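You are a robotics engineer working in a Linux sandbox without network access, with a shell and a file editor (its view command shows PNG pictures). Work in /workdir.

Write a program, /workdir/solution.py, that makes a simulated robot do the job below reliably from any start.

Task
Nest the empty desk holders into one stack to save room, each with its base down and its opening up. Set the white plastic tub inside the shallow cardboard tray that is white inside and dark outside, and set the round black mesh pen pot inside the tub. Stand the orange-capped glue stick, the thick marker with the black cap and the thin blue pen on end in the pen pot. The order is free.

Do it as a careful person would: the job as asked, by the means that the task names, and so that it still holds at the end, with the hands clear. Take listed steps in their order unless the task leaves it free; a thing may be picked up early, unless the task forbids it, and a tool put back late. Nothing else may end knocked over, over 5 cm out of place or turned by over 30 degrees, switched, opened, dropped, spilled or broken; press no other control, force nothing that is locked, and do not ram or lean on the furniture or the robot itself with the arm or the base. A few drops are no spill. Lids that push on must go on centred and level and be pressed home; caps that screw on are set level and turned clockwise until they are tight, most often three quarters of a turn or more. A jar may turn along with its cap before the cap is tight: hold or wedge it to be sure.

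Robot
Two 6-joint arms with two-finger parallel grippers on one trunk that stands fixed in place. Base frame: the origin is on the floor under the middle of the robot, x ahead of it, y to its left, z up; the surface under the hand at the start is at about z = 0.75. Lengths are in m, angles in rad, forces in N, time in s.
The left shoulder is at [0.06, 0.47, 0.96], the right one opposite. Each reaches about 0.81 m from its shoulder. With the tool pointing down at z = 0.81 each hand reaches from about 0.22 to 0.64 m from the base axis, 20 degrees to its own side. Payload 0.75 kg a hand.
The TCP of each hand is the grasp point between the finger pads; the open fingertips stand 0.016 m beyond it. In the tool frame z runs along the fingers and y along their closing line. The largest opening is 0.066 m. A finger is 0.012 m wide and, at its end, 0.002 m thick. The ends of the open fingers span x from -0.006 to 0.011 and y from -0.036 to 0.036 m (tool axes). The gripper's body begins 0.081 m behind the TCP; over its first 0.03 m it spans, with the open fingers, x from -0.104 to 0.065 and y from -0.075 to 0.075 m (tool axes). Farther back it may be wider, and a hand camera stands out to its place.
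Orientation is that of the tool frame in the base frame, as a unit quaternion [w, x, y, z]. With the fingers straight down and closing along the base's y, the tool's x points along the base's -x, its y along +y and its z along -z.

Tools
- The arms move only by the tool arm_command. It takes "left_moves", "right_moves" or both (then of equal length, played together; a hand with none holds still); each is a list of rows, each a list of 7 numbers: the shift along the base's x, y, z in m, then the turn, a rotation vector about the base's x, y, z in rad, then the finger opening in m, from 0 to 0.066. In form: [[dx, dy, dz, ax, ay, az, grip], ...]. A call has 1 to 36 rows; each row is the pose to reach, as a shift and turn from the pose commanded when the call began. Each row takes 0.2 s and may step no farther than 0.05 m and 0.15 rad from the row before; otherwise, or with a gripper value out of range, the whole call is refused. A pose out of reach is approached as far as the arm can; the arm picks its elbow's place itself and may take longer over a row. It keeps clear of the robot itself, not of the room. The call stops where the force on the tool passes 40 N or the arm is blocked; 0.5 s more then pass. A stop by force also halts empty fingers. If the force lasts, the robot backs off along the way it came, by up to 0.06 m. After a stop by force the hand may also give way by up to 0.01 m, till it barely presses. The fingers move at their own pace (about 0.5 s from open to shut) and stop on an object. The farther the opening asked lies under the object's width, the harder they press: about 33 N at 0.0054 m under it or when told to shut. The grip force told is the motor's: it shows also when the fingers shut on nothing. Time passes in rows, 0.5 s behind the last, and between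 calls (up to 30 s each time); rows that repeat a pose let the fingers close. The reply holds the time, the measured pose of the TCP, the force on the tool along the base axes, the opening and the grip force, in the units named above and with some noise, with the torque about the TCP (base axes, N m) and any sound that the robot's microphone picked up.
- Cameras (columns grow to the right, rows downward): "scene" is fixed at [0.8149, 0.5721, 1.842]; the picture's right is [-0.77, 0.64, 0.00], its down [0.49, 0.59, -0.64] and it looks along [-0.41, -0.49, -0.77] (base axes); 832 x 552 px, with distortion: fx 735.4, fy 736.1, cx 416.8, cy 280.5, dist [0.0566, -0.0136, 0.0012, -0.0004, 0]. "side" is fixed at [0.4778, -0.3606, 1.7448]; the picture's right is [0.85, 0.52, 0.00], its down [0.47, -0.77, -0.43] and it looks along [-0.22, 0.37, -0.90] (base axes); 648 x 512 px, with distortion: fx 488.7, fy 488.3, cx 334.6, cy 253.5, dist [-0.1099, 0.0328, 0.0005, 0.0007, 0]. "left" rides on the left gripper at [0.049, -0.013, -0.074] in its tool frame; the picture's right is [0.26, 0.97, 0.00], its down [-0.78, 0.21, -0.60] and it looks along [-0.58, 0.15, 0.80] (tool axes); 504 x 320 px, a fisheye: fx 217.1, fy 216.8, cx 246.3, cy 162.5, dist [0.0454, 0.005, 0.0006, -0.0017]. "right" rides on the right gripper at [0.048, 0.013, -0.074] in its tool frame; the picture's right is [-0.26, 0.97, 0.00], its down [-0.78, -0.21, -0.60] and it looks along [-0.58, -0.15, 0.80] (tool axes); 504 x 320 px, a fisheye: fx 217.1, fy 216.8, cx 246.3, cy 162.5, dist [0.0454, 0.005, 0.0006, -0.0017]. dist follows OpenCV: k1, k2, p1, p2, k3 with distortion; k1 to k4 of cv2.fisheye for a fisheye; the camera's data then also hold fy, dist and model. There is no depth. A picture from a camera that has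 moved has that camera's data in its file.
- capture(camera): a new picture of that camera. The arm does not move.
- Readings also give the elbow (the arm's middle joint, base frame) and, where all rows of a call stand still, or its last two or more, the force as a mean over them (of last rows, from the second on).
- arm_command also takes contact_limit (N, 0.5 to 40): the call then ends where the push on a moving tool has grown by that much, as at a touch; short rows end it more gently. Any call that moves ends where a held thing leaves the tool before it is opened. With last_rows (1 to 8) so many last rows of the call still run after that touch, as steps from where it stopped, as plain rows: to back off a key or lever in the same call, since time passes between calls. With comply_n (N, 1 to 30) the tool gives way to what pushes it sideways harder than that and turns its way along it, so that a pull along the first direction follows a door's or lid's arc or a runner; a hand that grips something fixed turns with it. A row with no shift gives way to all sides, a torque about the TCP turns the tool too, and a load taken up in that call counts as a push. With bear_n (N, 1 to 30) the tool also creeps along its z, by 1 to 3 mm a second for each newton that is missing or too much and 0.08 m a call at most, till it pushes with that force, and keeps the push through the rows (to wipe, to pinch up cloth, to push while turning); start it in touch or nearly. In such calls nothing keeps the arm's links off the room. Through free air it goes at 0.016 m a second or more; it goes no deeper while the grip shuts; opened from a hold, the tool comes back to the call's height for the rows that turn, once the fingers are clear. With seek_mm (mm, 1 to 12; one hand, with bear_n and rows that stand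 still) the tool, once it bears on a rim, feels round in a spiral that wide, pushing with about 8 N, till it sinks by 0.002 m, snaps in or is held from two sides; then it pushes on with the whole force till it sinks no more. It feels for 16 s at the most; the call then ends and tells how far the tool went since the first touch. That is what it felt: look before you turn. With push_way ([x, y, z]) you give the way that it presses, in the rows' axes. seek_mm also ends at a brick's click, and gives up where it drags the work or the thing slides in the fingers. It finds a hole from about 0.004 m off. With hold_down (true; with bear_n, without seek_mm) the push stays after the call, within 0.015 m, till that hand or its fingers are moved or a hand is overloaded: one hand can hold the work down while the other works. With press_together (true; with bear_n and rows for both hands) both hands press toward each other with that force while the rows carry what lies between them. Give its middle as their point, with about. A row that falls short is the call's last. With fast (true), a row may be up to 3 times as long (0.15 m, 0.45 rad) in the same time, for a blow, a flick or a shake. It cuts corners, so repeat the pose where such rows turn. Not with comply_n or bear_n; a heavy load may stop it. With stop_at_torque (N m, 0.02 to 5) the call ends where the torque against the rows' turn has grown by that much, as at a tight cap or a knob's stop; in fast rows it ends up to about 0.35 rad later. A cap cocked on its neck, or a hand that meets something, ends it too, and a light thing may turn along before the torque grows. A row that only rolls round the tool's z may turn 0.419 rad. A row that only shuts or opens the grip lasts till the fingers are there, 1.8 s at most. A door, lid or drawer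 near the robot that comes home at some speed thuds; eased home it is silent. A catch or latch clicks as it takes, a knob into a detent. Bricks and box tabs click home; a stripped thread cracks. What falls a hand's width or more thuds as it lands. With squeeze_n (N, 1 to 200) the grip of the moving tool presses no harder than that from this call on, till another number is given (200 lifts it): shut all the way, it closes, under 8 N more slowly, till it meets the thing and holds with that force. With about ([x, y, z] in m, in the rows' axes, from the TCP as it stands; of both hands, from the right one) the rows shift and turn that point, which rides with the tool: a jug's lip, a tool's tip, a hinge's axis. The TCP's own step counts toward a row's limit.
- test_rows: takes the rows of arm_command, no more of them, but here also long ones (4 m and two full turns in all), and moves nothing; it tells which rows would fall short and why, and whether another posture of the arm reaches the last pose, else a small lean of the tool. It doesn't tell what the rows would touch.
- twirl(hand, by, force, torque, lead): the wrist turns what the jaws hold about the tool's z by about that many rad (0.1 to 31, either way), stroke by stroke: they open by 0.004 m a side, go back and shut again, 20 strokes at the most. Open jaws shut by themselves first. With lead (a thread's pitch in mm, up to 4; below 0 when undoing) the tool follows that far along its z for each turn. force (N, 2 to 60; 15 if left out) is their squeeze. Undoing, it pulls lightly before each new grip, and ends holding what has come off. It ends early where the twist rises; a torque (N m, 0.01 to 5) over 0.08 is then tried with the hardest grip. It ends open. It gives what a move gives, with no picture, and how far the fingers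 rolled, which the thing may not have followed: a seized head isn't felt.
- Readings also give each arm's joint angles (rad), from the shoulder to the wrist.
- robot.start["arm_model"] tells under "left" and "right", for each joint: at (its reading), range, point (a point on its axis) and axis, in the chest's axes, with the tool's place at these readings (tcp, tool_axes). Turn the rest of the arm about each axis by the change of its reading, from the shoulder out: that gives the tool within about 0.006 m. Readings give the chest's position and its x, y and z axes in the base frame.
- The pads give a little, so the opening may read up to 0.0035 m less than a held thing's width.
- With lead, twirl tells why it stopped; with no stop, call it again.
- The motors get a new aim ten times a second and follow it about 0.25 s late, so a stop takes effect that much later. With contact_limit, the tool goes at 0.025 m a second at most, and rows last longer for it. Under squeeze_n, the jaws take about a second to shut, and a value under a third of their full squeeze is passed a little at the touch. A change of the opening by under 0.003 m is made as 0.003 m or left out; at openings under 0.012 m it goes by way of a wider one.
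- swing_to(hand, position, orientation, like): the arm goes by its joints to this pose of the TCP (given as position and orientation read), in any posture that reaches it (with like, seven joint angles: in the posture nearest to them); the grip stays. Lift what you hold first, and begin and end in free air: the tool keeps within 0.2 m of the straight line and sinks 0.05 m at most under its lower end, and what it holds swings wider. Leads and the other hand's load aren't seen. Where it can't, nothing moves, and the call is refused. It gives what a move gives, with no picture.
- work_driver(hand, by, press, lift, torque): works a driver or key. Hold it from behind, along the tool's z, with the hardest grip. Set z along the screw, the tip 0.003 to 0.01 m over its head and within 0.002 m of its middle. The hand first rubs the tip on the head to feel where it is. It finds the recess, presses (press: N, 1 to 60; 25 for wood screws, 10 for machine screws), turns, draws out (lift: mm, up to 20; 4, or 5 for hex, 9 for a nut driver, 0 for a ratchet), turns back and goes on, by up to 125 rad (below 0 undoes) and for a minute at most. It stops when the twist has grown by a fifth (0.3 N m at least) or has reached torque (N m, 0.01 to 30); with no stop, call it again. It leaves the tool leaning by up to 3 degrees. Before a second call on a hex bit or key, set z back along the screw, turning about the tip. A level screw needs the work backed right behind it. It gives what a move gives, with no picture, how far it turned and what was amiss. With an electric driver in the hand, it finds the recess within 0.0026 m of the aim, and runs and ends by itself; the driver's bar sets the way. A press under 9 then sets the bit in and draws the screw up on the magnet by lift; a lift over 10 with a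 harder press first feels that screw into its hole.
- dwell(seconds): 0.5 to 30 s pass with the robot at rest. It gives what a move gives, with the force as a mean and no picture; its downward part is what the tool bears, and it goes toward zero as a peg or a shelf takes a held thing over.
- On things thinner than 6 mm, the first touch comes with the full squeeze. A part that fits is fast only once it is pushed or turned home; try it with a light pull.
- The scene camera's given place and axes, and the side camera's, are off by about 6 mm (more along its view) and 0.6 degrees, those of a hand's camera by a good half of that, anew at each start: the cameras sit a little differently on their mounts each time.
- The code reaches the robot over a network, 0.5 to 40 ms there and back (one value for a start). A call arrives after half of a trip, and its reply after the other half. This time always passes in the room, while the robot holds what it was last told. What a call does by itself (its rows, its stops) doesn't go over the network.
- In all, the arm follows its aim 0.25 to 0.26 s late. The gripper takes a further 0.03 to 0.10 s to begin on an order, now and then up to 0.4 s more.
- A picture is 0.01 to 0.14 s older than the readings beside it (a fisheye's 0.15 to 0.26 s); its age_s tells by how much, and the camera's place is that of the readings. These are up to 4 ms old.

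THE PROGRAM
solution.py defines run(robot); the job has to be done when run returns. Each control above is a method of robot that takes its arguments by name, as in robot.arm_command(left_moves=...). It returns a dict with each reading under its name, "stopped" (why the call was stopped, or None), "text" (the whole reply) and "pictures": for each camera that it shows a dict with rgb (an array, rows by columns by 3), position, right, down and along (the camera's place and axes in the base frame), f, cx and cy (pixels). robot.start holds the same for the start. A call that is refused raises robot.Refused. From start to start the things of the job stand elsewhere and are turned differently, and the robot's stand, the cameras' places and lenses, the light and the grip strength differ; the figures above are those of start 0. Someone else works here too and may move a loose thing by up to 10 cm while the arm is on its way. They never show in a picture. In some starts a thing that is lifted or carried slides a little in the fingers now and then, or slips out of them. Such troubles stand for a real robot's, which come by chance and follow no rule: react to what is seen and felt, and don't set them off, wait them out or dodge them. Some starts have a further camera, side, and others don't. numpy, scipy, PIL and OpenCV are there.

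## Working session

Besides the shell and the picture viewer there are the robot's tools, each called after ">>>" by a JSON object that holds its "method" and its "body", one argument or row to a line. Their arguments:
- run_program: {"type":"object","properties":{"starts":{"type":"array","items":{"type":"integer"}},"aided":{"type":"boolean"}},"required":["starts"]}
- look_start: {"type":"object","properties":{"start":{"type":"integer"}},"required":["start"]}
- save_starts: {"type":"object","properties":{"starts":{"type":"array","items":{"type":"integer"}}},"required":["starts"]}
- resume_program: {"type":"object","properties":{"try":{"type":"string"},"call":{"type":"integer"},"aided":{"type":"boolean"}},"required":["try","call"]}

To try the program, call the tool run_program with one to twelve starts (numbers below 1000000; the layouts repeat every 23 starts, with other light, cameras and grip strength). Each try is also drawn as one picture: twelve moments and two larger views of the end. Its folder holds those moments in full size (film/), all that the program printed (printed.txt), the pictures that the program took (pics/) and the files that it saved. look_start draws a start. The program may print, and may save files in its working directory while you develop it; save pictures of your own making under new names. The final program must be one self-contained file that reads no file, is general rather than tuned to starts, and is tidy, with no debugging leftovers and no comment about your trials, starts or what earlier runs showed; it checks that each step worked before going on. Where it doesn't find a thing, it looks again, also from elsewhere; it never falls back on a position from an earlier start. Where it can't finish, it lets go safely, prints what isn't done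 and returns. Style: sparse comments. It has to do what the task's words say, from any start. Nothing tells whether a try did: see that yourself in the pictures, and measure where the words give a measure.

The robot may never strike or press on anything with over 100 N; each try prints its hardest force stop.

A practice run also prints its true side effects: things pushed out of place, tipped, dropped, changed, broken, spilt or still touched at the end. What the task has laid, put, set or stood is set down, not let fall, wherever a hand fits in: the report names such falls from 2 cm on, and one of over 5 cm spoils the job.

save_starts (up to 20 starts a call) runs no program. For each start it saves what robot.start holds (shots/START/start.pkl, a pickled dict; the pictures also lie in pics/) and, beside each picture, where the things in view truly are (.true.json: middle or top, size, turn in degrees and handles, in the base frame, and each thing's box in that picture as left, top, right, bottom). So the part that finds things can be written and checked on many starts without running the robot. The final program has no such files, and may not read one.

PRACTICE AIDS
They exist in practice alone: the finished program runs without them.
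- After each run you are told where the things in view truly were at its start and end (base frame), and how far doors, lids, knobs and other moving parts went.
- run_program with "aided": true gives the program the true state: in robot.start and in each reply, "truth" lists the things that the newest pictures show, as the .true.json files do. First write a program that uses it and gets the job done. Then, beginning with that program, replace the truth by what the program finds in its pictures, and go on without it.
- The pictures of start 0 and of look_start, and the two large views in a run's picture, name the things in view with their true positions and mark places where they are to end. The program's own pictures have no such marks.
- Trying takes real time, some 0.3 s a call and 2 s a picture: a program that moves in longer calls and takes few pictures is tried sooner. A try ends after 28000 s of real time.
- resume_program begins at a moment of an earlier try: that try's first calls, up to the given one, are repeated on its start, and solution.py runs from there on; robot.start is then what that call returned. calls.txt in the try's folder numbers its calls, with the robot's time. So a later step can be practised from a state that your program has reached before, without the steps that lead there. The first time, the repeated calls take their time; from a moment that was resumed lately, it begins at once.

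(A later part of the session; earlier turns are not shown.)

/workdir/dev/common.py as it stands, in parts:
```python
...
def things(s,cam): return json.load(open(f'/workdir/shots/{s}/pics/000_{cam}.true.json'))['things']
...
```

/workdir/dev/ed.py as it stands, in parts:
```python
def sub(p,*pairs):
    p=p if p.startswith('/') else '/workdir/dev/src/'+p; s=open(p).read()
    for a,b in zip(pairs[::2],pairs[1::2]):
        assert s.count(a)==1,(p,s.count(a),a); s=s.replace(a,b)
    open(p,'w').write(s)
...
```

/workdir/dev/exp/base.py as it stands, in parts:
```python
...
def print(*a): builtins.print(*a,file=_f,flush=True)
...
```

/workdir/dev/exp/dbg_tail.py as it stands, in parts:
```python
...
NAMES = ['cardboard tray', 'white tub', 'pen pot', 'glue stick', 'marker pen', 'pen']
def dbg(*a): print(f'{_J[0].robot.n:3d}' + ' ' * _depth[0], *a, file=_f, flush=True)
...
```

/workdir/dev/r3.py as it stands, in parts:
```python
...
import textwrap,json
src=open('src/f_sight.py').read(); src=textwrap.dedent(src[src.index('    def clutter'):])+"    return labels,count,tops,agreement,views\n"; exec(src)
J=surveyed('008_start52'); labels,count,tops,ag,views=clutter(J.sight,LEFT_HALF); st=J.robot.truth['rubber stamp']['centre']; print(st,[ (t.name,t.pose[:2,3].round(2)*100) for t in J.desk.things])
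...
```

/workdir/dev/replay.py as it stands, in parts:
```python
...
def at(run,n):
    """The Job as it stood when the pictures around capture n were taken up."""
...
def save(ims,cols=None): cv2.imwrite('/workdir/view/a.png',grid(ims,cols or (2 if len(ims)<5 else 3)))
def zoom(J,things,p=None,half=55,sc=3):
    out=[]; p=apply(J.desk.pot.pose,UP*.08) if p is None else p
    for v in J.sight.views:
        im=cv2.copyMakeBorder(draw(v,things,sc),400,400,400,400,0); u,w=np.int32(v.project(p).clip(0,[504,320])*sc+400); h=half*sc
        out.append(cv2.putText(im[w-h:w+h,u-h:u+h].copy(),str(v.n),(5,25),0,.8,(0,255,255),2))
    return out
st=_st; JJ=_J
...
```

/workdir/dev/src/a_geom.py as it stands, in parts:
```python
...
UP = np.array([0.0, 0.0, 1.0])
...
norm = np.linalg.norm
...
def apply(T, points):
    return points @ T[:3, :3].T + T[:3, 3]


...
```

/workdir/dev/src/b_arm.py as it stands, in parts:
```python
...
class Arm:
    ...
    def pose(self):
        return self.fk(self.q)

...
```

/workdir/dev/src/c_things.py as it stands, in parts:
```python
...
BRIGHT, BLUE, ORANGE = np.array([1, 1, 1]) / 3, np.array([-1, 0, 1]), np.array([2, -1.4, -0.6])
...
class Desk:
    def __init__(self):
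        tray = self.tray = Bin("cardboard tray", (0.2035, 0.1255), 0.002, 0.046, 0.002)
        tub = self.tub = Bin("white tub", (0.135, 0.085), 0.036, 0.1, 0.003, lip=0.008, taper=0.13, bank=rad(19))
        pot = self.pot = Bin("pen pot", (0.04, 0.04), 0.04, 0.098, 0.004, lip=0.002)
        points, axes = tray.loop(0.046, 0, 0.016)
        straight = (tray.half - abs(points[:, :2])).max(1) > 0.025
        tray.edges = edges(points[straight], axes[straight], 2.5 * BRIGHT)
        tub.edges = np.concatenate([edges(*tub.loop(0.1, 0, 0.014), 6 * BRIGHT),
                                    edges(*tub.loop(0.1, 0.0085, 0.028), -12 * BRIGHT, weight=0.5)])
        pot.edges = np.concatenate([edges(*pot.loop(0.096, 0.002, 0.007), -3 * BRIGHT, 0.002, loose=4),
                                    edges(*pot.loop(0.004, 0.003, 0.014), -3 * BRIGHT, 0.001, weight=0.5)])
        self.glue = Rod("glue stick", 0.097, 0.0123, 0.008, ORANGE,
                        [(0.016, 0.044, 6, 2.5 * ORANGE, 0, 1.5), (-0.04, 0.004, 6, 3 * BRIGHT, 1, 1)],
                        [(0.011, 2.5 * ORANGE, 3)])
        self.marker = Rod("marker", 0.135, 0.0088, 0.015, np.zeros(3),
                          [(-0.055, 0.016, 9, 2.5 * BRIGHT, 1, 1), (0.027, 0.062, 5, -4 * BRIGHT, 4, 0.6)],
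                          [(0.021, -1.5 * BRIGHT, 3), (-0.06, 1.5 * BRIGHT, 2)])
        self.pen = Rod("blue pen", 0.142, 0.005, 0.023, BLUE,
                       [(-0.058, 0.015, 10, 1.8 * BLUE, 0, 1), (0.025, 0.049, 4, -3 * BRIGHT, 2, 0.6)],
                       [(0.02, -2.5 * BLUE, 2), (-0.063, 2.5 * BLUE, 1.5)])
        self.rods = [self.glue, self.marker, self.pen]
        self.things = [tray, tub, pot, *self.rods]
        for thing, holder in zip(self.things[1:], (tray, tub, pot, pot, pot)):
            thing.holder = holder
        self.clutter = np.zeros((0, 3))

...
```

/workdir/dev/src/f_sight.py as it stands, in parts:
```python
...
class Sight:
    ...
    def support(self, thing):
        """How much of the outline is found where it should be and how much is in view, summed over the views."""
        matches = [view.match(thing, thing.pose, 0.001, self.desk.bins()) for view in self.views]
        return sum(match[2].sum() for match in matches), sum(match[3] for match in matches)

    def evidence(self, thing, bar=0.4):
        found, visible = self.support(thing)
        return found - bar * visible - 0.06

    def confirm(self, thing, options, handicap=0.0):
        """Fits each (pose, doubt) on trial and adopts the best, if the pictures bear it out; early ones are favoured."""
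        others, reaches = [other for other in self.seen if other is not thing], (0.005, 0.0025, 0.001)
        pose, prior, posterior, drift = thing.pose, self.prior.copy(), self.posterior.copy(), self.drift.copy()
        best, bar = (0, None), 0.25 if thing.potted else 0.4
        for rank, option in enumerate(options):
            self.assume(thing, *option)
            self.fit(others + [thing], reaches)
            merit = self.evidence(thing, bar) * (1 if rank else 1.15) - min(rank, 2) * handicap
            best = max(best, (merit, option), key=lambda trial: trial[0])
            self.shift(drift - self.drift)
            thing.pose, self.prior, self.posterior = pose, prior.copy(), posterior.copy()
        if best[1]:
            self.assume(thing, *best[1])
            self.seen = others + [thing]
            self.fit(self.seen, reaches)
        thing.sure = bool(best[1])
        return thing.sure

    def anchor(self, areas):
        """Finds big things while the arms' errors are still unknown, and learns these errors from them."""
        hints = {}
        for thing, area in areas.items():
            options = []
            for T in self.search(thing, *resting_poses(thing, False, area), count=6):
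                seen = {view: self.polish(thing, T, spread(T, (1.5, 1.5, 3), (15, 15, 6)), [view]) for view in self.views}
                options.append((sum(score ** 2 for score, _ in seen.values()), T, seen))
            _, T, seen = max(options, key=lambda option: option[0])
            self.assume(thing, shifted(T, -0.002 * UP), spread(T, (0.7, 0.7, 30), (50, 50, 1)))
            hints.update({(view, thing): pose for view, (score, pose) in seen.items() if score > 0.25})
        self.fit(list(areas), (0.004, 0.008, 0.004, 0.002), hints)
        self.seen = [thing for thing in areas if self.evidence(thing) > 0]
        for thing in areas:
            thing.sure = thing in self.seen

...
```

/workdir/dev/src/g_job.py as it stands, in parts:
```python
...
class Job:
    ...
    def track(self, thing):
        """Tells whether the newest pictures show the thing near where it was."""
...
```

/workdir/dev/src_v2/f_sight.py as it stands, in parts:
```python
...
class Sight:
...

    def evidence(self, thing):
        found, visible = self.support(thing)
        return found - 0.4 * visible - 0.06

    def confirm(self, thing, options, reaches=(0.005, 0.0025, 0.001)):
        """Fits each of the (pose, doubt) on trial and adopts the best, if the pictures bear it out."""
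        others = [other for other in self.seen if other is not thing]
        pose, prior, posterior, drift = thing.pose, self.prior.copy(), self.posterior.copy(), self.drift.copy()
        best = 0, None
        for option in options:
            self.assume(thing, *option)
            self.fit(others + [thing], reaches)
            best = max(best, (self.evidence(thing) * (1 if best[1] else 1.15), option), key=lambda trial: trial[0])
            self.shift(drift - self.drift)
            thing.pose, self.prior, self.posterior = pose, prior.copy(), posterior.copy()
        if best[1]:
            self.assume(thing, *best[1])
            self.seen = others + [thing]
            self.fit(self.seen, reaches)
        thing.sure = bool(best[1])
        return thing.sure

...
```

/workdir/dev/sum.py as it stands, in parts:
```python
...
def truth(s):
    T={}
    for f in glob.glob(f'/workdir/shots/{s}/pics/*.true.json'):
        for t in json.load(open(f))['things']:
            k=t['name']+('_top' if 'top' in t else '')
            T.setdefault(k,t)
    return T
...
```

```bash
cd /workdir; grep -n "TROUBLE\|===\|STOP" runs/015_start88/dbg.txt | cut -c1-150; echo; grep -n "TROUBLE\|===\|STOP" runs/015_start93/dbg.txt | cut -c1-150; cat dev/show.sh; cat dev/z.py; cat dev/replay.py
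```

```text
26: 32  fetch === white tub
63: 73  fetch === pen pot
88:104  fetch === glue stick
113:138  fetch === marker
124:151    STOP stopped in row 6 (left hand): the held thing left the tool; the commanded pose is now the measured one
125:152    TROUBLE slide the marker slipped out of the fingers
137:161  fetch === marker
163:200  fetch === blue pen
189:241  fetch === blue pen
249:320 review ===
270:337   TROUBLE find the marker wasn't found
280:345   TROUBLE find the marker wasn't found
291:353  fetch === marker
344:408   TROUBLE fetch the marker is out of reach
345:408  fetch === marker
348:408   TROUBLE fetch the marker is out of reach
349:408  fetch === marker
352:408   TROUBLE fetch the marker is out of reach
353:408  fetch === marker
356:408   TROUBLE fetch the marker is out of reach
357:408 review ===

26: 32  fetch === white tub
51: 61  fetch === pen pot
76: 93  fetch === glue stick
102:128  fetch === marker
128:167  fetch === blue pen
154:207 review ===
176:225  fetch === marker
194:237   TROUBLE fetch the marker is out of reach
195:237  fetch === marker
198:237   TROUBLE fetch the marker is out of reach
199:237  fetch === marker
202:237   TROUBLE fetch the marker is out of reach
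203:237  fetch === marker
206:237   TROUBLE fetch the marker is out of reach
207:237  fetch === marker
210:237   TROUBLE fetch the marker is out of reach
211:237  fetch === marker
214:237   TROUBLE fetch the marker is out of reach
215:237 review ===
#!/bin/bash
# show.sh RUN from to
f=/workdir/runs/$1/dbg.txt; [ "$1" = r ] && f=/tmp/replay.txt
awk -v a=$2 -v b=$3 '{ if ($0 ~ /^ ?[ 0-9][0-9]+ / && substr($0,1,3)+0>0) n=substr($0,1,3)+0; if (n>=a && n<=b) print }' $f | sed 's/  */ /g;s/\[ /[/g;s/cardboard //;s/white //;s/pen pot/pot/;s/ stick//;s/blue //;s/ $//' | cut -c1-${4:-170}
import sys; sys.path.insert(0,'/workdir/dev')
from replay import *
ims=[]
for n in map(int,sys.argv[2:]):
    J=at(sys.argv[1],n); arm=next((a for a in J.arms if a.load),None); D=J.desk
    if arm and len(J.sight.views)==2: J.inspect(arm)
    ims+=zoom(J,[D.pot,*D.rods],p=apply(D.pot.pose,UP*.11),half=60,sc=3)
save(ims,4)
"""replay.py RUN : feeds the logged replies to the current source (commands are ignored)."""
import sys,os,pickle,glob
os.environ.setdefault('DBG','/tmp/replay.txt'); os.environ.setdefault('SNAP','/tmp/snaps.pkl')
for f in sorted(glob.glob('/workdir/dev/src/*.py'))+['/workdir/dev/exp/dbg_tail.py']: exec(compile(open(f).read(),f,'exec'))
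from common import grid
class End(BaseException): pass
class Fake:
    class Refused(Exception): pass
    def __init__(s,run,stop=None): s.L=pickle.load(open(f'/workdir/runs/{run}/log.pkl','rb')); s.start=s.L[0][2]; s.k=0; s.stop=stop
    def __getattr__(s,name):
        def call(**kw):
            s.k+=1
            if s.k>=len(s.L) or s.stop and s.k>s.stop: raise End('end')
            n,k0,r=s.L[s.k]
            if n!=name or set(k0)!=set(kw) or kw.get('camera')!=k0.get('camera'): raise End(f'diverged at {s.k}')
            return r
        return call
def replay(name,stop=None):
    try: run(Fake(name,stop))
    except End as e: dbg(e)
    return _J[0]
def draw(view,things,sc=2,poses=None):
    im=(255*(view.image[:,:,2::-1].clip(0,255)/255)**.75*(.55+.45*view.image[:,:,3:])).astype(np.uint8); im=cv2.resize(im,None,fx=sc,fy=sc,interpolation=cv2.INTER_CUBIC)
    for i,th in enumerate(things):
        T=th.pose if poses is None else poses[i]
        if T is None: continue
        P,n,size,uv,step,_=(a[0] for a in view.probe(th.edges,T[None,:3,:3],T[None,:3,3])); r=th.edges['radius'][:,None]/size*(th.edges['radius'][:,None]>.003)
        for u,v in (np.vstack([uv-step*r,uv+step*r])+.5)*sc-.5:
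            if abs(u)<5000 and abs(v)<5000: cv2.circle(im,(int(round(u)),int(round(v))),1,(0,0,255),-1)
    return im
class Rb: n=0
@functools.lru_cache(2)
def logs(run): return [pickle.load(open(f'/workdir/runs/{run}/{f}.pkl','rb')) for f in('log','snaps')]
def at(run,n):
    """The Job as it stood when the pictures around capture n were taken up."""
    L,S=logs(run); s=next(s for s in S if max(s['shots'])>=n); rb=Rb(); rb.start=L[0][2]; rb.truth={}; rb.n=max(s['shots']); J=_J[0]=Job(rb); views=[]
    for k in range(rb.n+1):
        for t in L[k][2].get('truth') or []:
            if 'top' not in t: rb.truth[t['name']]=dict(t,n=k)
    for a,(o,m,l,h,op) in zip(J.arms,s['arms']): a.offset,a.mount,a.hold,a.opening,a.load=o,m,h,op,l and J.desk.things[l]
    for k in s['shots']:
        for a in J.arms: a.note(L[k][2])
        c=L[k][1]['camera']; views.append(View(L[k][2]['pictures'][c],J.arms[c=='right'])); views[-1].n=k
    for t,(T,u) in zip(J.desk.things,s['things']): t.pose,t.sure=T,u
    J.desk.clutter=s['clutter']; J.sight.posterior=s['post'].copy(); _begin(J.sight,views); J.picture=lambda arm:next(v for v in views if v.arm is arm)
    return J
def sheet(J,sc=1.5): return [cv2.putText(draw(v,J.desk.things,sc),str(v.n),(5,25),0,.8,(0,255,255),2) for v in J.sight.views]
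def save(ims,cols=None): cv2.imwrite('/workdir/view/a.png',grid(ims,cols or (2 if len(ims)<5 else 3)))
def zoom(J,things,p=None,half=55,sc=3):
    out=[]; p=apply(J.desk.pot.pose,UP*.08) if p is None else p
    for v in J.sight.views:
        im=cv2.copyMakeBorder(draw(v,things,sc),400,400,400,400,0); u,w=np.int32(v.project(p).clip(0,[504,320])*sc+400); h=half*sc
        out.append(cv2.putText(im[w-h:w+h,u-h:u+h].copy(),str(v.n),(5,25),0,.8,(0,255,255),2))
    return out
st=_st; JJ=_J
if __name__=='__main__':
    if len(sys.argv)==2: replay(sys.argv[1])
    else:
        ims=[]
        for n in sys.argv[2:]:
            J=at(sys.argv[1],int(n)); arm=next((a for a in J.arms if a.load),None)
            if arm and len(J.sight.views)==2: J.inspect(arm)
            ims+=sheet(J)
        save(ims)
```

```bash
cd /workdir; dev/show.sh 015_start88 138 165; echo ...; dev/show.sh 015_start88 195 345 130 | grep -v " go \| slide "
```

```text
138 track True pot @[342 -35 804] lean 0 sup 1.32/1.49 err [-6 2 0] tilt 0
138 track True glue @[342 -52 809] lean 1 sup 1.22/1.50 err [-6 1 2] tilt 0
138 fetch === marker
138 best_grasp 2.4 [502 145 773] h-10 t29 camlow
139 go l [501 155 832] h-10 t29 camlow e[0 2 0] 0.1d w39.5
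140 track True marker @[557 150 758] lean 90 sup 0.92/1.00 err [-5 4 -1] tilt 0
140 best_grasp 2.8 [504 146 773] h-9 t29 camlow
141 slide l [503 152 811] h-9 t29 camlow e[0 0 2] 0.2d w39.5
142 track True marker @[557 150 758] lean 90 sup 0.90/1.00 err [-5 4 -1] tilt 0
142 best_grasp 2.7 [504 146 773] h-9 t29 camlow
143 slide l [504 150 803] h-9 t29 camlow e[0 -1 3] 0.5d w39.5
145 advance l [504 147 781] h-9 t29 camlow e[1 -3 2] 0.4d w39.5 lag[-1, 2]
149 advance l [505 143 753] h-9 t29 camlow e[1 -1 19] 0.8d w39.9 TOUCH lag[0, 1, 7]
151 STOP stopped in row 6 (left hand): the held thing left the tool; the commanded pose is now the measured one
152 TROUBLE slide the marker slipped out of the fingers
152 find marker
153 go r [300 -520 1080] h0 t0 camlow e[-4 0 -1] 0.4d w65.8
154 go l [504 197 1030] h-33 t15 camlow e[1 1 -2] 0.4d w66.1
156 go l [433 97 1003] h27 t30 camlow e[-1 -1 2] 0.4d w66.1
158 go l [486 315 962] h-63 t45 camlow e[1 1 -2] 0.4d w66.1
160 go l [336 232 999] h-18 t45 camlow e[0 -2 2] 0.0d w66.1
161 track True tray @[420 -32 773] lean 0 sup 1.24/1.24 err [-5 2 0] tilt 0 (old 157)
161 track True tub @[380 -31 802] lean 0 sup 1.39/1.53 err [-7 2 0] tilt 0
161 track True pot @[343 -33 804] lean 0 sup 1.11/1.26 err [-5 4 0] tilt 0
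161 seek True marker @[547 143 758] lean 90 sup 3.81/4.00 err [-9 3 -1] tilt 0
161 find marker @[547 143 758] lean 90 sup 3.81/4.00 err [-9 3 -1] tilt 0
161 fetch === marker
161 best_grasp 1.8 [495 142 773] h-14 t29 camlow
162 go l [494 152 832] h-14 t29 camlow e[0 3 -1] 0.5d w39.9
163 track True marker @[549 144 758] lean 90 sup 0.92/1.00 err [-7 4 -1] tilt 0
163 best_grasp 1.9 [496 143 773] h-14 t29 camlow
164 slide l [496 149 811] h-14 t29 camlow e[1 -2 5] 0.7d w39.9
165 track True marker @[550 144 758] lean 90 sup 0.91/1.00 err [-6 4 -1] tilt 0
165 best_grasp 1.8 [497 144 773] h-13 t29 camlow
...
196 advance l [347 -9 849] h-91 t62 camhi e[1 -2 27] 1.1d w15.4 TOUCH lag[4, 9]
200 track True pot @[341 -34 804] lean 0 sup 0.81/1.25 err [-7 3 0] tilt 0
200 track True marker @[349 -24 829] lean 1 sup 0.41/0.89 err [-7 1 3] tilt 90
200 fetch === pen
200 best_grasp 1.8 [357 282 768] h142 t35 camhi
202 track True pen @[320 311 754] lean 90 sup 0.96/1.00 err [-8 -1 -1] tilt 0
202 best_grasp 1.8 [358 282 768] h143 t35 camhi
204 track True pen @[319 312 754] lean 90 sup 0.92/1.00 err [-9 0 -1] tilt 0
204 best_grasp 1.8 [358 283 768] h142 t35 camhi
207 advance l [358 283 776] h142 t35 camhi e[2 0 0] 0.7d w31.5 lag[1, 0]
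211 advance l [358 283 748] h142 t35 camhi e[0 0 16] 0.4d w31.5 TOUCH lag[0, 0, 5]
220 track True pot @[343 -37 804] lean 0 sup 1.32/1.58 err [-5 0 0] tilt 0
220 inspect True pen @[323 -25 999] lean 0 sup 1.68/1.76 err [-4 -1 2] tilt 90 hold [32 1 36] [0.82, 0.0, 0.57]
225 track True pot @[343 -37 804] lean 0 sup 1.33/1.58 err [-5 0 0] tilt 0
225 inspect True pen @[323 -28 984] lean 0 sup 1.68/1.82 err [-5 0 3] tilt 90 hold [32 0 34] [0.82, 0.0, 0.57]
234 advance l [313 -29 884] h-1 t55 camlow e[-1 -2 -3] 0.9d w8.4 lag[1, -1, 1, 0, -1, 0, 0, -3]
237 advance l [313 -29 852] h-1 t55 camlow e[0 -2 26] 1.2d w8.4 TOUCH lag[3, 9]
241 track True pot @[341 -37 804] lean 0 sup 1.06/1.32 err [-7 0 0] tilt 0
241 track True pen @[320 -9 829] lean 12 sup 0.78/1.21 err [-3 20 0] tilt 93
241 fetch === pen
241 best_grasp 5.5 [306 -19 875] h19 t58 camlow
241 best_grasp 5.0 [308 -8 877] h-46 t45 camhi
244 track False pen @[320 -9 829] lean 12 sup 0.00/0.41 err [-3 20 0] tilt 93
245 find pen
253 track True tray @[420 -32 773] lean 0 sup 1.58/1.70 err [-5 2 0] tilt 0
253 track True tub @[382 -32 802] lean 0 sup 3.26/3.39 err [-5 1 0] tilt 0
253 track True pot @[344 -36 804] lean 1 sup 2.88/3.85 err [-4 1 0] tilt 0
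253 seek False pen @[320 -9 829] lean 12 sup 0.11/2.63 err [-3 20 0] tilt 93
284 track True tray @[420 -32 773] lean 0 sup 4.09/4.14 err [-5 2 0] tilt 0
284 track True tub @[381 -32 802] lean 0 sup 5.26/5.90 err [-6 1 0] tilt 0
284 track True pot @[343 -36 803] lean 0 sup 3.29/5.27 err [-5 1 -1] tilt 0
284 seek True pen @[318 -28 834] lean 7 sup 3.12/4.37 err [-5 1 5] tilt 93
284 find pen @[318 -28 834] lean 7 sup 3.12/4.37 err [-5 1 5] tilt 93
284 best_grasp 2.5 [305 -28 881] h6 t55 camlow
286 track True pen @[318 -27 834] lean 7 sup 0.36/0.41 err [-5 2 5] tilt 93
286 best_grasp 3.2 [304 -26 880] h2 t55 camlow
288 track True pen @[318 -27 833] lean 8 sup 0.44/0.53 err [-5 2 4] tilt 93
288 best_grasp 3.1 [303 -26 880] h5 t56 camlow
291 advance r [303 -26 880] h5 t56 camlow e[0 -1 -1] 0.2d w31.8 lag[2, -1]
299 track True pot @[343 -33 804] lean 0 sup 1.51/1.79 err [-5 4 0] tilt 0
299 inspect True pen @[322 -28 998] lean 0 sup 1.38/1.92 err [-4 1 3] tilt 88 hold [32 0 38] [0.75, -0.0, 0.66]
304 track True pot @[344 -33 804] lean 0 sup 1.52/1.80 err [-4 4 0] tilt 0
304 inspect True pen @[327 -27 988] lean 0 sup 1.56/1.92 err [-4 0 4] tilt 89 hold [31 1 38] [0.75, -0.0, 0.66]
313 advance r [318 -29 887] h12 t49 camlow e[-1 1 0] 0.3d w8.8 lag[0, 1, -1, 0, 0, 0, 1, 0]
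316 advance r [318 -29 855] h12 t49 camlow e[2 2 27] 1.0d w8.8 TOUCH lag[1, 7]
320 track True pot @[343 -34 804] lean 0 sup 1.15/1.42 err [-5 3 0] tilt 0
320 track True pen @[349 -29 818] lean 34 sup 0.83/1.07 err [-4 2 0] tilt 86
320 review ===
329 track True tray @[419 -32 773] lean 0 sup 1.73/1.79 err [-6 2 0] tilt 0
329 track True tub @[382 -31 802] lean 0 sup 3.19/3.31 err [-5 2 0] tilt 0
329 track True pot @[343 -36 804] lean 1 sup 2.68/3.79 err [-5 1 0] tilt 0
329 track True glue @[343 -51 810] lean 0 sup 2.32/2.72 err [-5 2 3] tilt 0
329 track False marker @[349 -24 829] lean 1 sup 0.33/3.48 err [-19 20 4] tilt 78
329 track True pen @[351 -30 818] lean 34 sup 1.16/3.12 err [-2 1 0] tilt 86
329 find marker
337 track True tray @[419 -32 773] lean 0 sup 1.62/1.76 err [-6 2 0] tilt 0
337 track True tub @[382 -32 802] lean 0 sup 3.16/3.33 err [-5 1 0] tilt 0
337 track True pot @[344 -35 803] lean 0 sup 2.70/3.76 err [-4 2 -1] tilt 0
337 seek False marker @[349 -24 829] lean 1 sup 0.57/3.12 err [-19 20 4] tilt 78
337 TROUBLE find the marker wasn't found
337 find marker
345 track True tray @[420 -32 773] lean 0 sup 1.77/1.84 err [-5 2 0] tilt 0
345 track True tub @[383 -32 802] lean 0 sup 3.29/3.48 err [-4 1 0] tilt 0
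345 track True pot @[344 -36 804] lean 1 sup 2.71/3.79 err [-4 1 0] tilt 0
345 seek False marker @[349 -24 829] lean 1 sup 0.33/3.12 err [-19 20 4] tilt 78
345 TROUBLE find the marker wasn't found
345 find marker
```

```bash
cd /workdir; dev/show.sh 015_start93 195 250 130 | grep -v " go \| slide "; cd dev; python3 z.py 015_start93 212
```

```text
199 advance l [305 -89 884] h-34 t49 camhi e[-1 0 -2] 0.1d w7.9 lag[2, 0, -1, 0, 0, 4, -2]
203 advance l [305 -89 852] h-34 t49 camhi e[1 -1 21] 1.1d w7.9 TOUCH lag[2, 4, 9]
207 track True pot @[337 -90 804] lean 0 sup 0.85/1.02 err [2 -3 0] tilt 0
207 track True pen @[342 -72 827] lean 17 sup 0.57/0.72 err [9 7 9] tilt 72
207 review ===
217 track True tray @[411 -125 773] lean 0 sup 1.43/1.54 err [2 -1 0] tilt 0
217 track True tub @[376 -91 801] lean 0 sup 3.07/3.37 err [3 -1 -1] tilt 0
217 track True pot @[339 -88 803] lean 1 sup 2.53/3.83 err [4 -1 -1] tilt 0
217 track True glue @[345 -102 810] lean 0 sup 1.67/2.05 err [2 -1 3] tilt 0
217 track False marker @[355 -86 825] lean 16 sup 0.32/2.81 err [1 -3 1] tilt 93
217 track True pen @[338 -79 819] lean 33 sup 1.26/2.52 err [5 0 1] tilt 72
217 find marker
225 track True tray @[410 -126 773] lean 0 sup 1.57/1.69 err [1 -2 0] tilt 0
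225 track True tub @[377 -91 801] lean 0 sup 2.98/3.36 err [4 -1 -1] tilt 0
225 track True pot @[339 -88 803] lean 0 sup 2.47/3.83 err [4 -1 -1] tilt 0
225 seek True marker @[534 33 821] lean 63 sup 0.64/1.93 err [180 116 -3] tilt 93
225 find marker @[534 33 821] lean 63 sup 0.64/1.93 err [180 116 -3] tilt 93
225 fetch === marker
225 best_grasp 8.0 [534 37 827] h-87 t34 camhi
225 best_grasp 16.6 [505 2 852] h2 t29 camlow
227 track False marker @[534 33 821] lean 63 sup 0.00/1.00 err [180 116 -3] tilt 93
228 find marker
237 track True tray @[412 -128 773] lean 0 sup 1.81/1.83 err [3 -4 0] tilt 0 (old 235)
237 track True tub @[376 -92 802] lean 0 sup 1.97/2.05 err [3 -2 0] tilt 0
237 track True pot @[339 -87 804] lean 0 sup 1.12/1.27 err [4 0 0] tilt 0
237 seek True marker @[356 -127 764] lean 90 sup 0.33/0.52 err [2 -44 -60] tilt 93
237 find marker @[356 -127 764] lean 90 sup 0.33/0.52 err [2 -44 -60] tilt 93
237 best_grasp None
237 best_grasp None
237 TROUBLE fetch the marker is out of reach
237 fetch === marker
237 best_grasp None
237 best_grasp None
237 TROUBLE fetch the marker is out of reach
237 fetch === marker
237 best_grasp None
237 best_grasp None
237 TROUBLE fetch the marker is out of reach
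237 fetch === marker
237 best_grasp None
237 best_grasp None
237 TROUBLE fetch the marker is out of reach
237 fetch === marker
237 best_grasp None
237 best_grasp None
237 TROUBLE fetch the marker is out of reach
237 fetch === marker
237 best_grasp None
237 best_grasp None
237 TROUBLE fetch the marker is out of reach
237 review ===
246 track True tray @[410 -127 773] lean 0 sup 1.71/1.79 err [1 -3 0] tilt 0
246 track True tub @[376 -92 801] lean 0 sup 2.97/3.18 err [3 -2 -1] tilt 0
246 track True pot @[338 -89 803] lean 0 sup 2.04/4.00 err [3 -2 -1] tilt 0
246 track True glue @[346 -101 811] lean 2 sup 2.32/2.97 err [3 0 4] tilt 0
246 track True pen @[337 -80 818] lean 34 sup 1.41/2.90 err [4 -1 0] tilt 72
```

View /workdir/view/a.png

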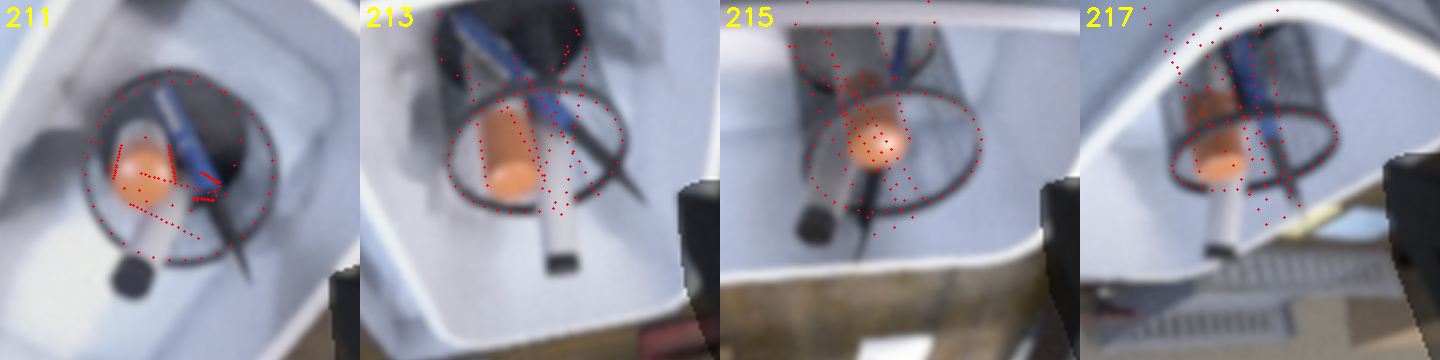

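```bash
cd /workdir/dev; ls ../runs | tr '\n' ' '; cat > pt.py <<'E'
"""pt.py PREFIX.. : track potted rods in logged after-release and review views."""
import sys,re; sys.path.insert(0,'/workdir/dev')
from replay import *
import glob
res={}
for run_ in sorted(os.path.basename(p) for pre in sys.argv[1:] for p in glob.glob(f'/workdir/runs/{pre}*')):
    txt=open(f'/workdir/runs/{run_}/dbg.txt').read(); out=[]
    ns=sorted({int(m) for m in re.findall(r'^ *(\d+) +track \w+ marker @\[ *\d+ +-?\d+ +8[123]\d\]',txt,re.M)})[:2]
    for n in ns:
        J=at(run_,n); D=J.desk
        if not D.marker.placed: continue
        for t in D.things[:3]: J.track(t)
        for th in D.rods[1:]:
            if th.placed:
                r=J.track(th); f,v=J.sight.support(th); t=J.robot.truth[NAMES[D.things.index(th)]]; tp=J.robot.truth['pen pot']
                e=(th.pose[:3,3]-t['centre'])-(apply(D.pot.pose,UP*.049)-tp['centre'])
                out.append(f"{n}:{th.name[0]}{'+' if r else '-'}{'' if th.placed else 'X'} {f:.2f}/{v:.2f} e{norm(e)*1e3:.0f}")
    print(run_[2:].replace('start',''),' | '.join(out),flush=True)
E
time python3 pt.py 014 015
```

```text
003_start2 004_start13 004_start20 004_start24 004_start3 004_start4 004_start7 005_start7 006_start20 006_start7 007_start7 008_start46 008_start47 008_start51 008_start52 008_start54 008_start57 008_start59 008_start62 008_start64 008_start68 009_start70 010_start70 010_start71 010_start72 010_start73 011_start70 011_start71 011_start72 011_start73 012_start74 012_start75 012_start76 012_start77 012_start78 012_start79 013_start70 013_start75 013_start77 013_start78 013_start87 014_start75 014_start80 014_start81 014_start82 014_start83 014_start84 015_start110 015_start85 015_start86 015_start88 015_start89 015_start90 015_start91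 015_start93 4_75 213:m+ 0.53/0.69 e5 | 262:m+ 1.75/2.29 e2 | 262:b+ 1.68/2.81 e3
4_80 168:m+ 0.28/0.88 e10 | 266:m- 0.22/1.66 e19 | 266:b+ 1.08/2.65 e5
4_81 167:m+ 0.42/0.71 e4 | 216:m+ 0.58/1.77 e9 | 216:b+ 0.68/2.36 e12
4_82 171:m+ 0.46/1.27 e6 | 252:m+ 1.77/2.76 e3 | 252:b+ 1.12/2.36 e3
4_83 180:m+ 0.49/0.76 e4 | 232:m+ 1.62/2.93 e4 | 232:b+ 0.93/2.02 e7
4_84 180:m+ 0.58/0.75 e3 | 231:m+ 1.81/2.29 e2 | 231:b+ 0.49/1.11 e2
5_110 202:m- 0.22/0.67 e6 | 311:m+ 0.98/2.93 e3 | 311:b+ 1.63/2.37 e3
5_85 168:m+ 0.54/0.76 e1 | 218:m+ 1.46/2.47 e1 | 218:b+ 1.49/2.82 e2
5_86 166:m+ 0.53/1.11 e22 | 215:m+ 1.04/3.01 e5 | 215:b+ 1.15/2.11 e2
5_88 200:m+ 0.39/0.85 e3 | 329:m+ 0.91/3.30 e6 | 329:b+ 1.15/3.12 e3
5_89 165:m+ 0.31/0.64 e3 | 214:m+ 1.03/2.71 e5 | 214:b+ 0.88/2.68 e4
5_90 166:m+ 0.47/1.05 e25 | 217:m+ 1.29/2.82 e3 | 217:b+ 1.52/2.57 e3
5_91 167:m+ 0.54/0.90 e3 | 216:m+ 1.78/2.88 e2 | 216:b+ 2.03/2.75 e3
5_93 167:m+ 0.51/0.93 e24 | 217:m- 0.32/2.81 e3 | 217:b+ 1.31/2.52 e2
real	1m28.547s
user	1m20.577s
sys	0m2.670s
```

```bash
cd /workdir/dev; python3 - <<'E'
from ed import *
sub('c_things.py','''[(-0.055, 0.016, 9, 2.5 * BRIGHT, 1, 1), (0.027, 0.062, 5, -4 * BRIGHT, 4, 0.6)],''','''[(-0.055, 0.016, 9, 2.5 * BRIGHT, 1, 1), (0.027, 0.062, 5, -4 * BRIGHT, 4, 0.6),
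                           (-0.065, -0.063, 2, -3 * BRIGHT, 0, 1.5)],''')
sub('f_sight.py','''    def evidence(self, thing, bar=0.4):
        found, visible = self.support(thing)
        return found - bar * visible - 0.06
''','''    def evidence(self, thing):
        found, visible = self.support(thing)
        return found - (0.25 if thing.potted else 0.4) * visible - 0.06
''','''        best, bar = (0, None), 0.25 if thing.potted else 0.4
''','''        best = 0, None
''','self.evidence(thing, bar)','self.evidence(thing)')
E
time python3 pt.py 014 015
```

```text
4_75 213:m+ 0.45/0.59 e5 | 262:m+ 1.49/1.95 e2 | 262:b+ 1.68/2.81 e3
4_80 168:m+ 0.54/0.94 e26 | 266:m- 0.33/1.87 e19 | 266:b+ 1.08/2.65 e5
4_81 167:m+ 0.37/0.60 e9 | 216:m+ 1.14/2.33 e6 | 216:b+ 0.67/2.47 e11
4_82 171:m+ 0.39/1.18 e6 | 252:m+ 1.51/2.50 e3 | 252:b+ 1.12/2.36 e3
4_83 180:m+ 0.57/0.80 e4 | 232:m+ 1.83/3.09 e4 | 232:b+ 0.93/2.02 e7
4_84 180:m+ 0.49/0.64 e3 | 231:m+ 1.54/1.95 e2 | 231:b+ 0.47/1.14 e2
5_110 202:m+ 0.55/0.91 e22 | 311:m+ 1.42/3.09 e4 | 311:b+ 1.63/2.37 e3
5_85 168:m+ 0.46/0.65 e1 | 218:m+ 1.24/2.01 e1 | 218:b+ 1.49/2.82 e2
5_86 166:m+ 0.57/0.91 e23 | 215:m+ 1.33/3.16 e6 | 215:b+ 1.15/2.11 e2
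5_88 200:m+ 0.48/0.88 e3 | 329:m+ 1.34/2.48 e3 | 329:b+ 1.15/3.12 e3
5_89 165:m+ 0.48/0.83 e5 | 214:m+ 1.45/2.90 e4 | 214:b+ 0.89/2.68 e4
5_90 166:m+ 0.51/0.91 e11 | 217:m+ 1.54/3.00 e2 | 217:b+ 1.53/2.57 e3
5_91 167:m+ 0.49/0.84 e3 | 216:m+ 1.62/2.55 e3 | 216:b+ 2.03/2.75 e3
5_93 167:m+ 0.59/0.94 e25 | 217:m+ 1.45/3.18 e2 | 217:b+ 1.31/2.40 e2
real	1m29.739s
user	1m22.019s
sys	0m2.549s
```

```bash
cd /workdir/dev; cat > /tmp/z2.py <<'E'
import sys; sys.path.insert(0,'/workdir/dev')
from replay import *
ims=[]
for a in sys.argv[1:]:
    run_,n=a.split(':'); J=at(run_,int(n)); D=J.desk
    for t in D.things[:3]: J.track(t)
    print(st(D.marker), (D.marker.pose[:3,2]).round(2).tolist()); J.track(D.marker); print(st(D.marker), (D.marker.pose[:3,2]).round(2).tolist(), J.robot.truth['marker pen'])
    ims+=zoom(J,[D.pot,D.marker],p=apply(D.pot.pose,UP*.1),half=60,sc=3)
save(ims,4)
E
python3 /tmp/z2.py 014_start80:168 015_start86:166 014_start80:266
```

```text
marker @[336 -97 832] lean 5 sup 0.20/0.83 err [-4 -5  6] tilt 90 [0.01, 0.09, -1.0]
marker @[364 -94 825] lean 16 sup 0.54/0.94 err [24 -2 -1] tilt 90 [0.27, 0.03, -0.96] {'name': 'marker pen', 'centre': [0.34, -0.092, 0.826], 'size': [0.135, 0.02, 0.018], 'yaw': -111.0, 'tilt': 90, 'foot_top_z': [0.759, 0.894], 'n': 168}
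marker @[363   0 831] lean 1 sup 0.46/0.88 err [ 4 -3  5] tilt 90 [0.0, -0.01, -1.0]
marker @[378 -11 825] lean 14 sup 0.57/0.91 err [ 19 -14  -1] tilt 90 [0.13, -0.2, -0.97] {'name': 'marker pen', 'centre': [0.359, 0.003, 0.826], 'size': [0.135, 0.02, 0.018], 'yaw': -127.0, 'tilt': 90, 'foot_top_z': [0.759, 0.894], 'n': 166}
marker @[360 -96 823] lean 9 sup 0.33/1.87 err [19 -1 -3] tilt 90 [0.16, -0.01, -0.99]
marker @[360 -96 823] lean 9 sup 0.33/1.87 err [19 -1 -3] tilt 90 [0.16, -0.01, -0.99] {'name': 'marker pen', 'centre': [0.341, -0.095, 0.826], 'size': [0.135, 0.02, 0.018], 'yaw': -111.0, 'tilt': 90, 'foot_top_z': [0.759, 0.894], 'n': 266}
```

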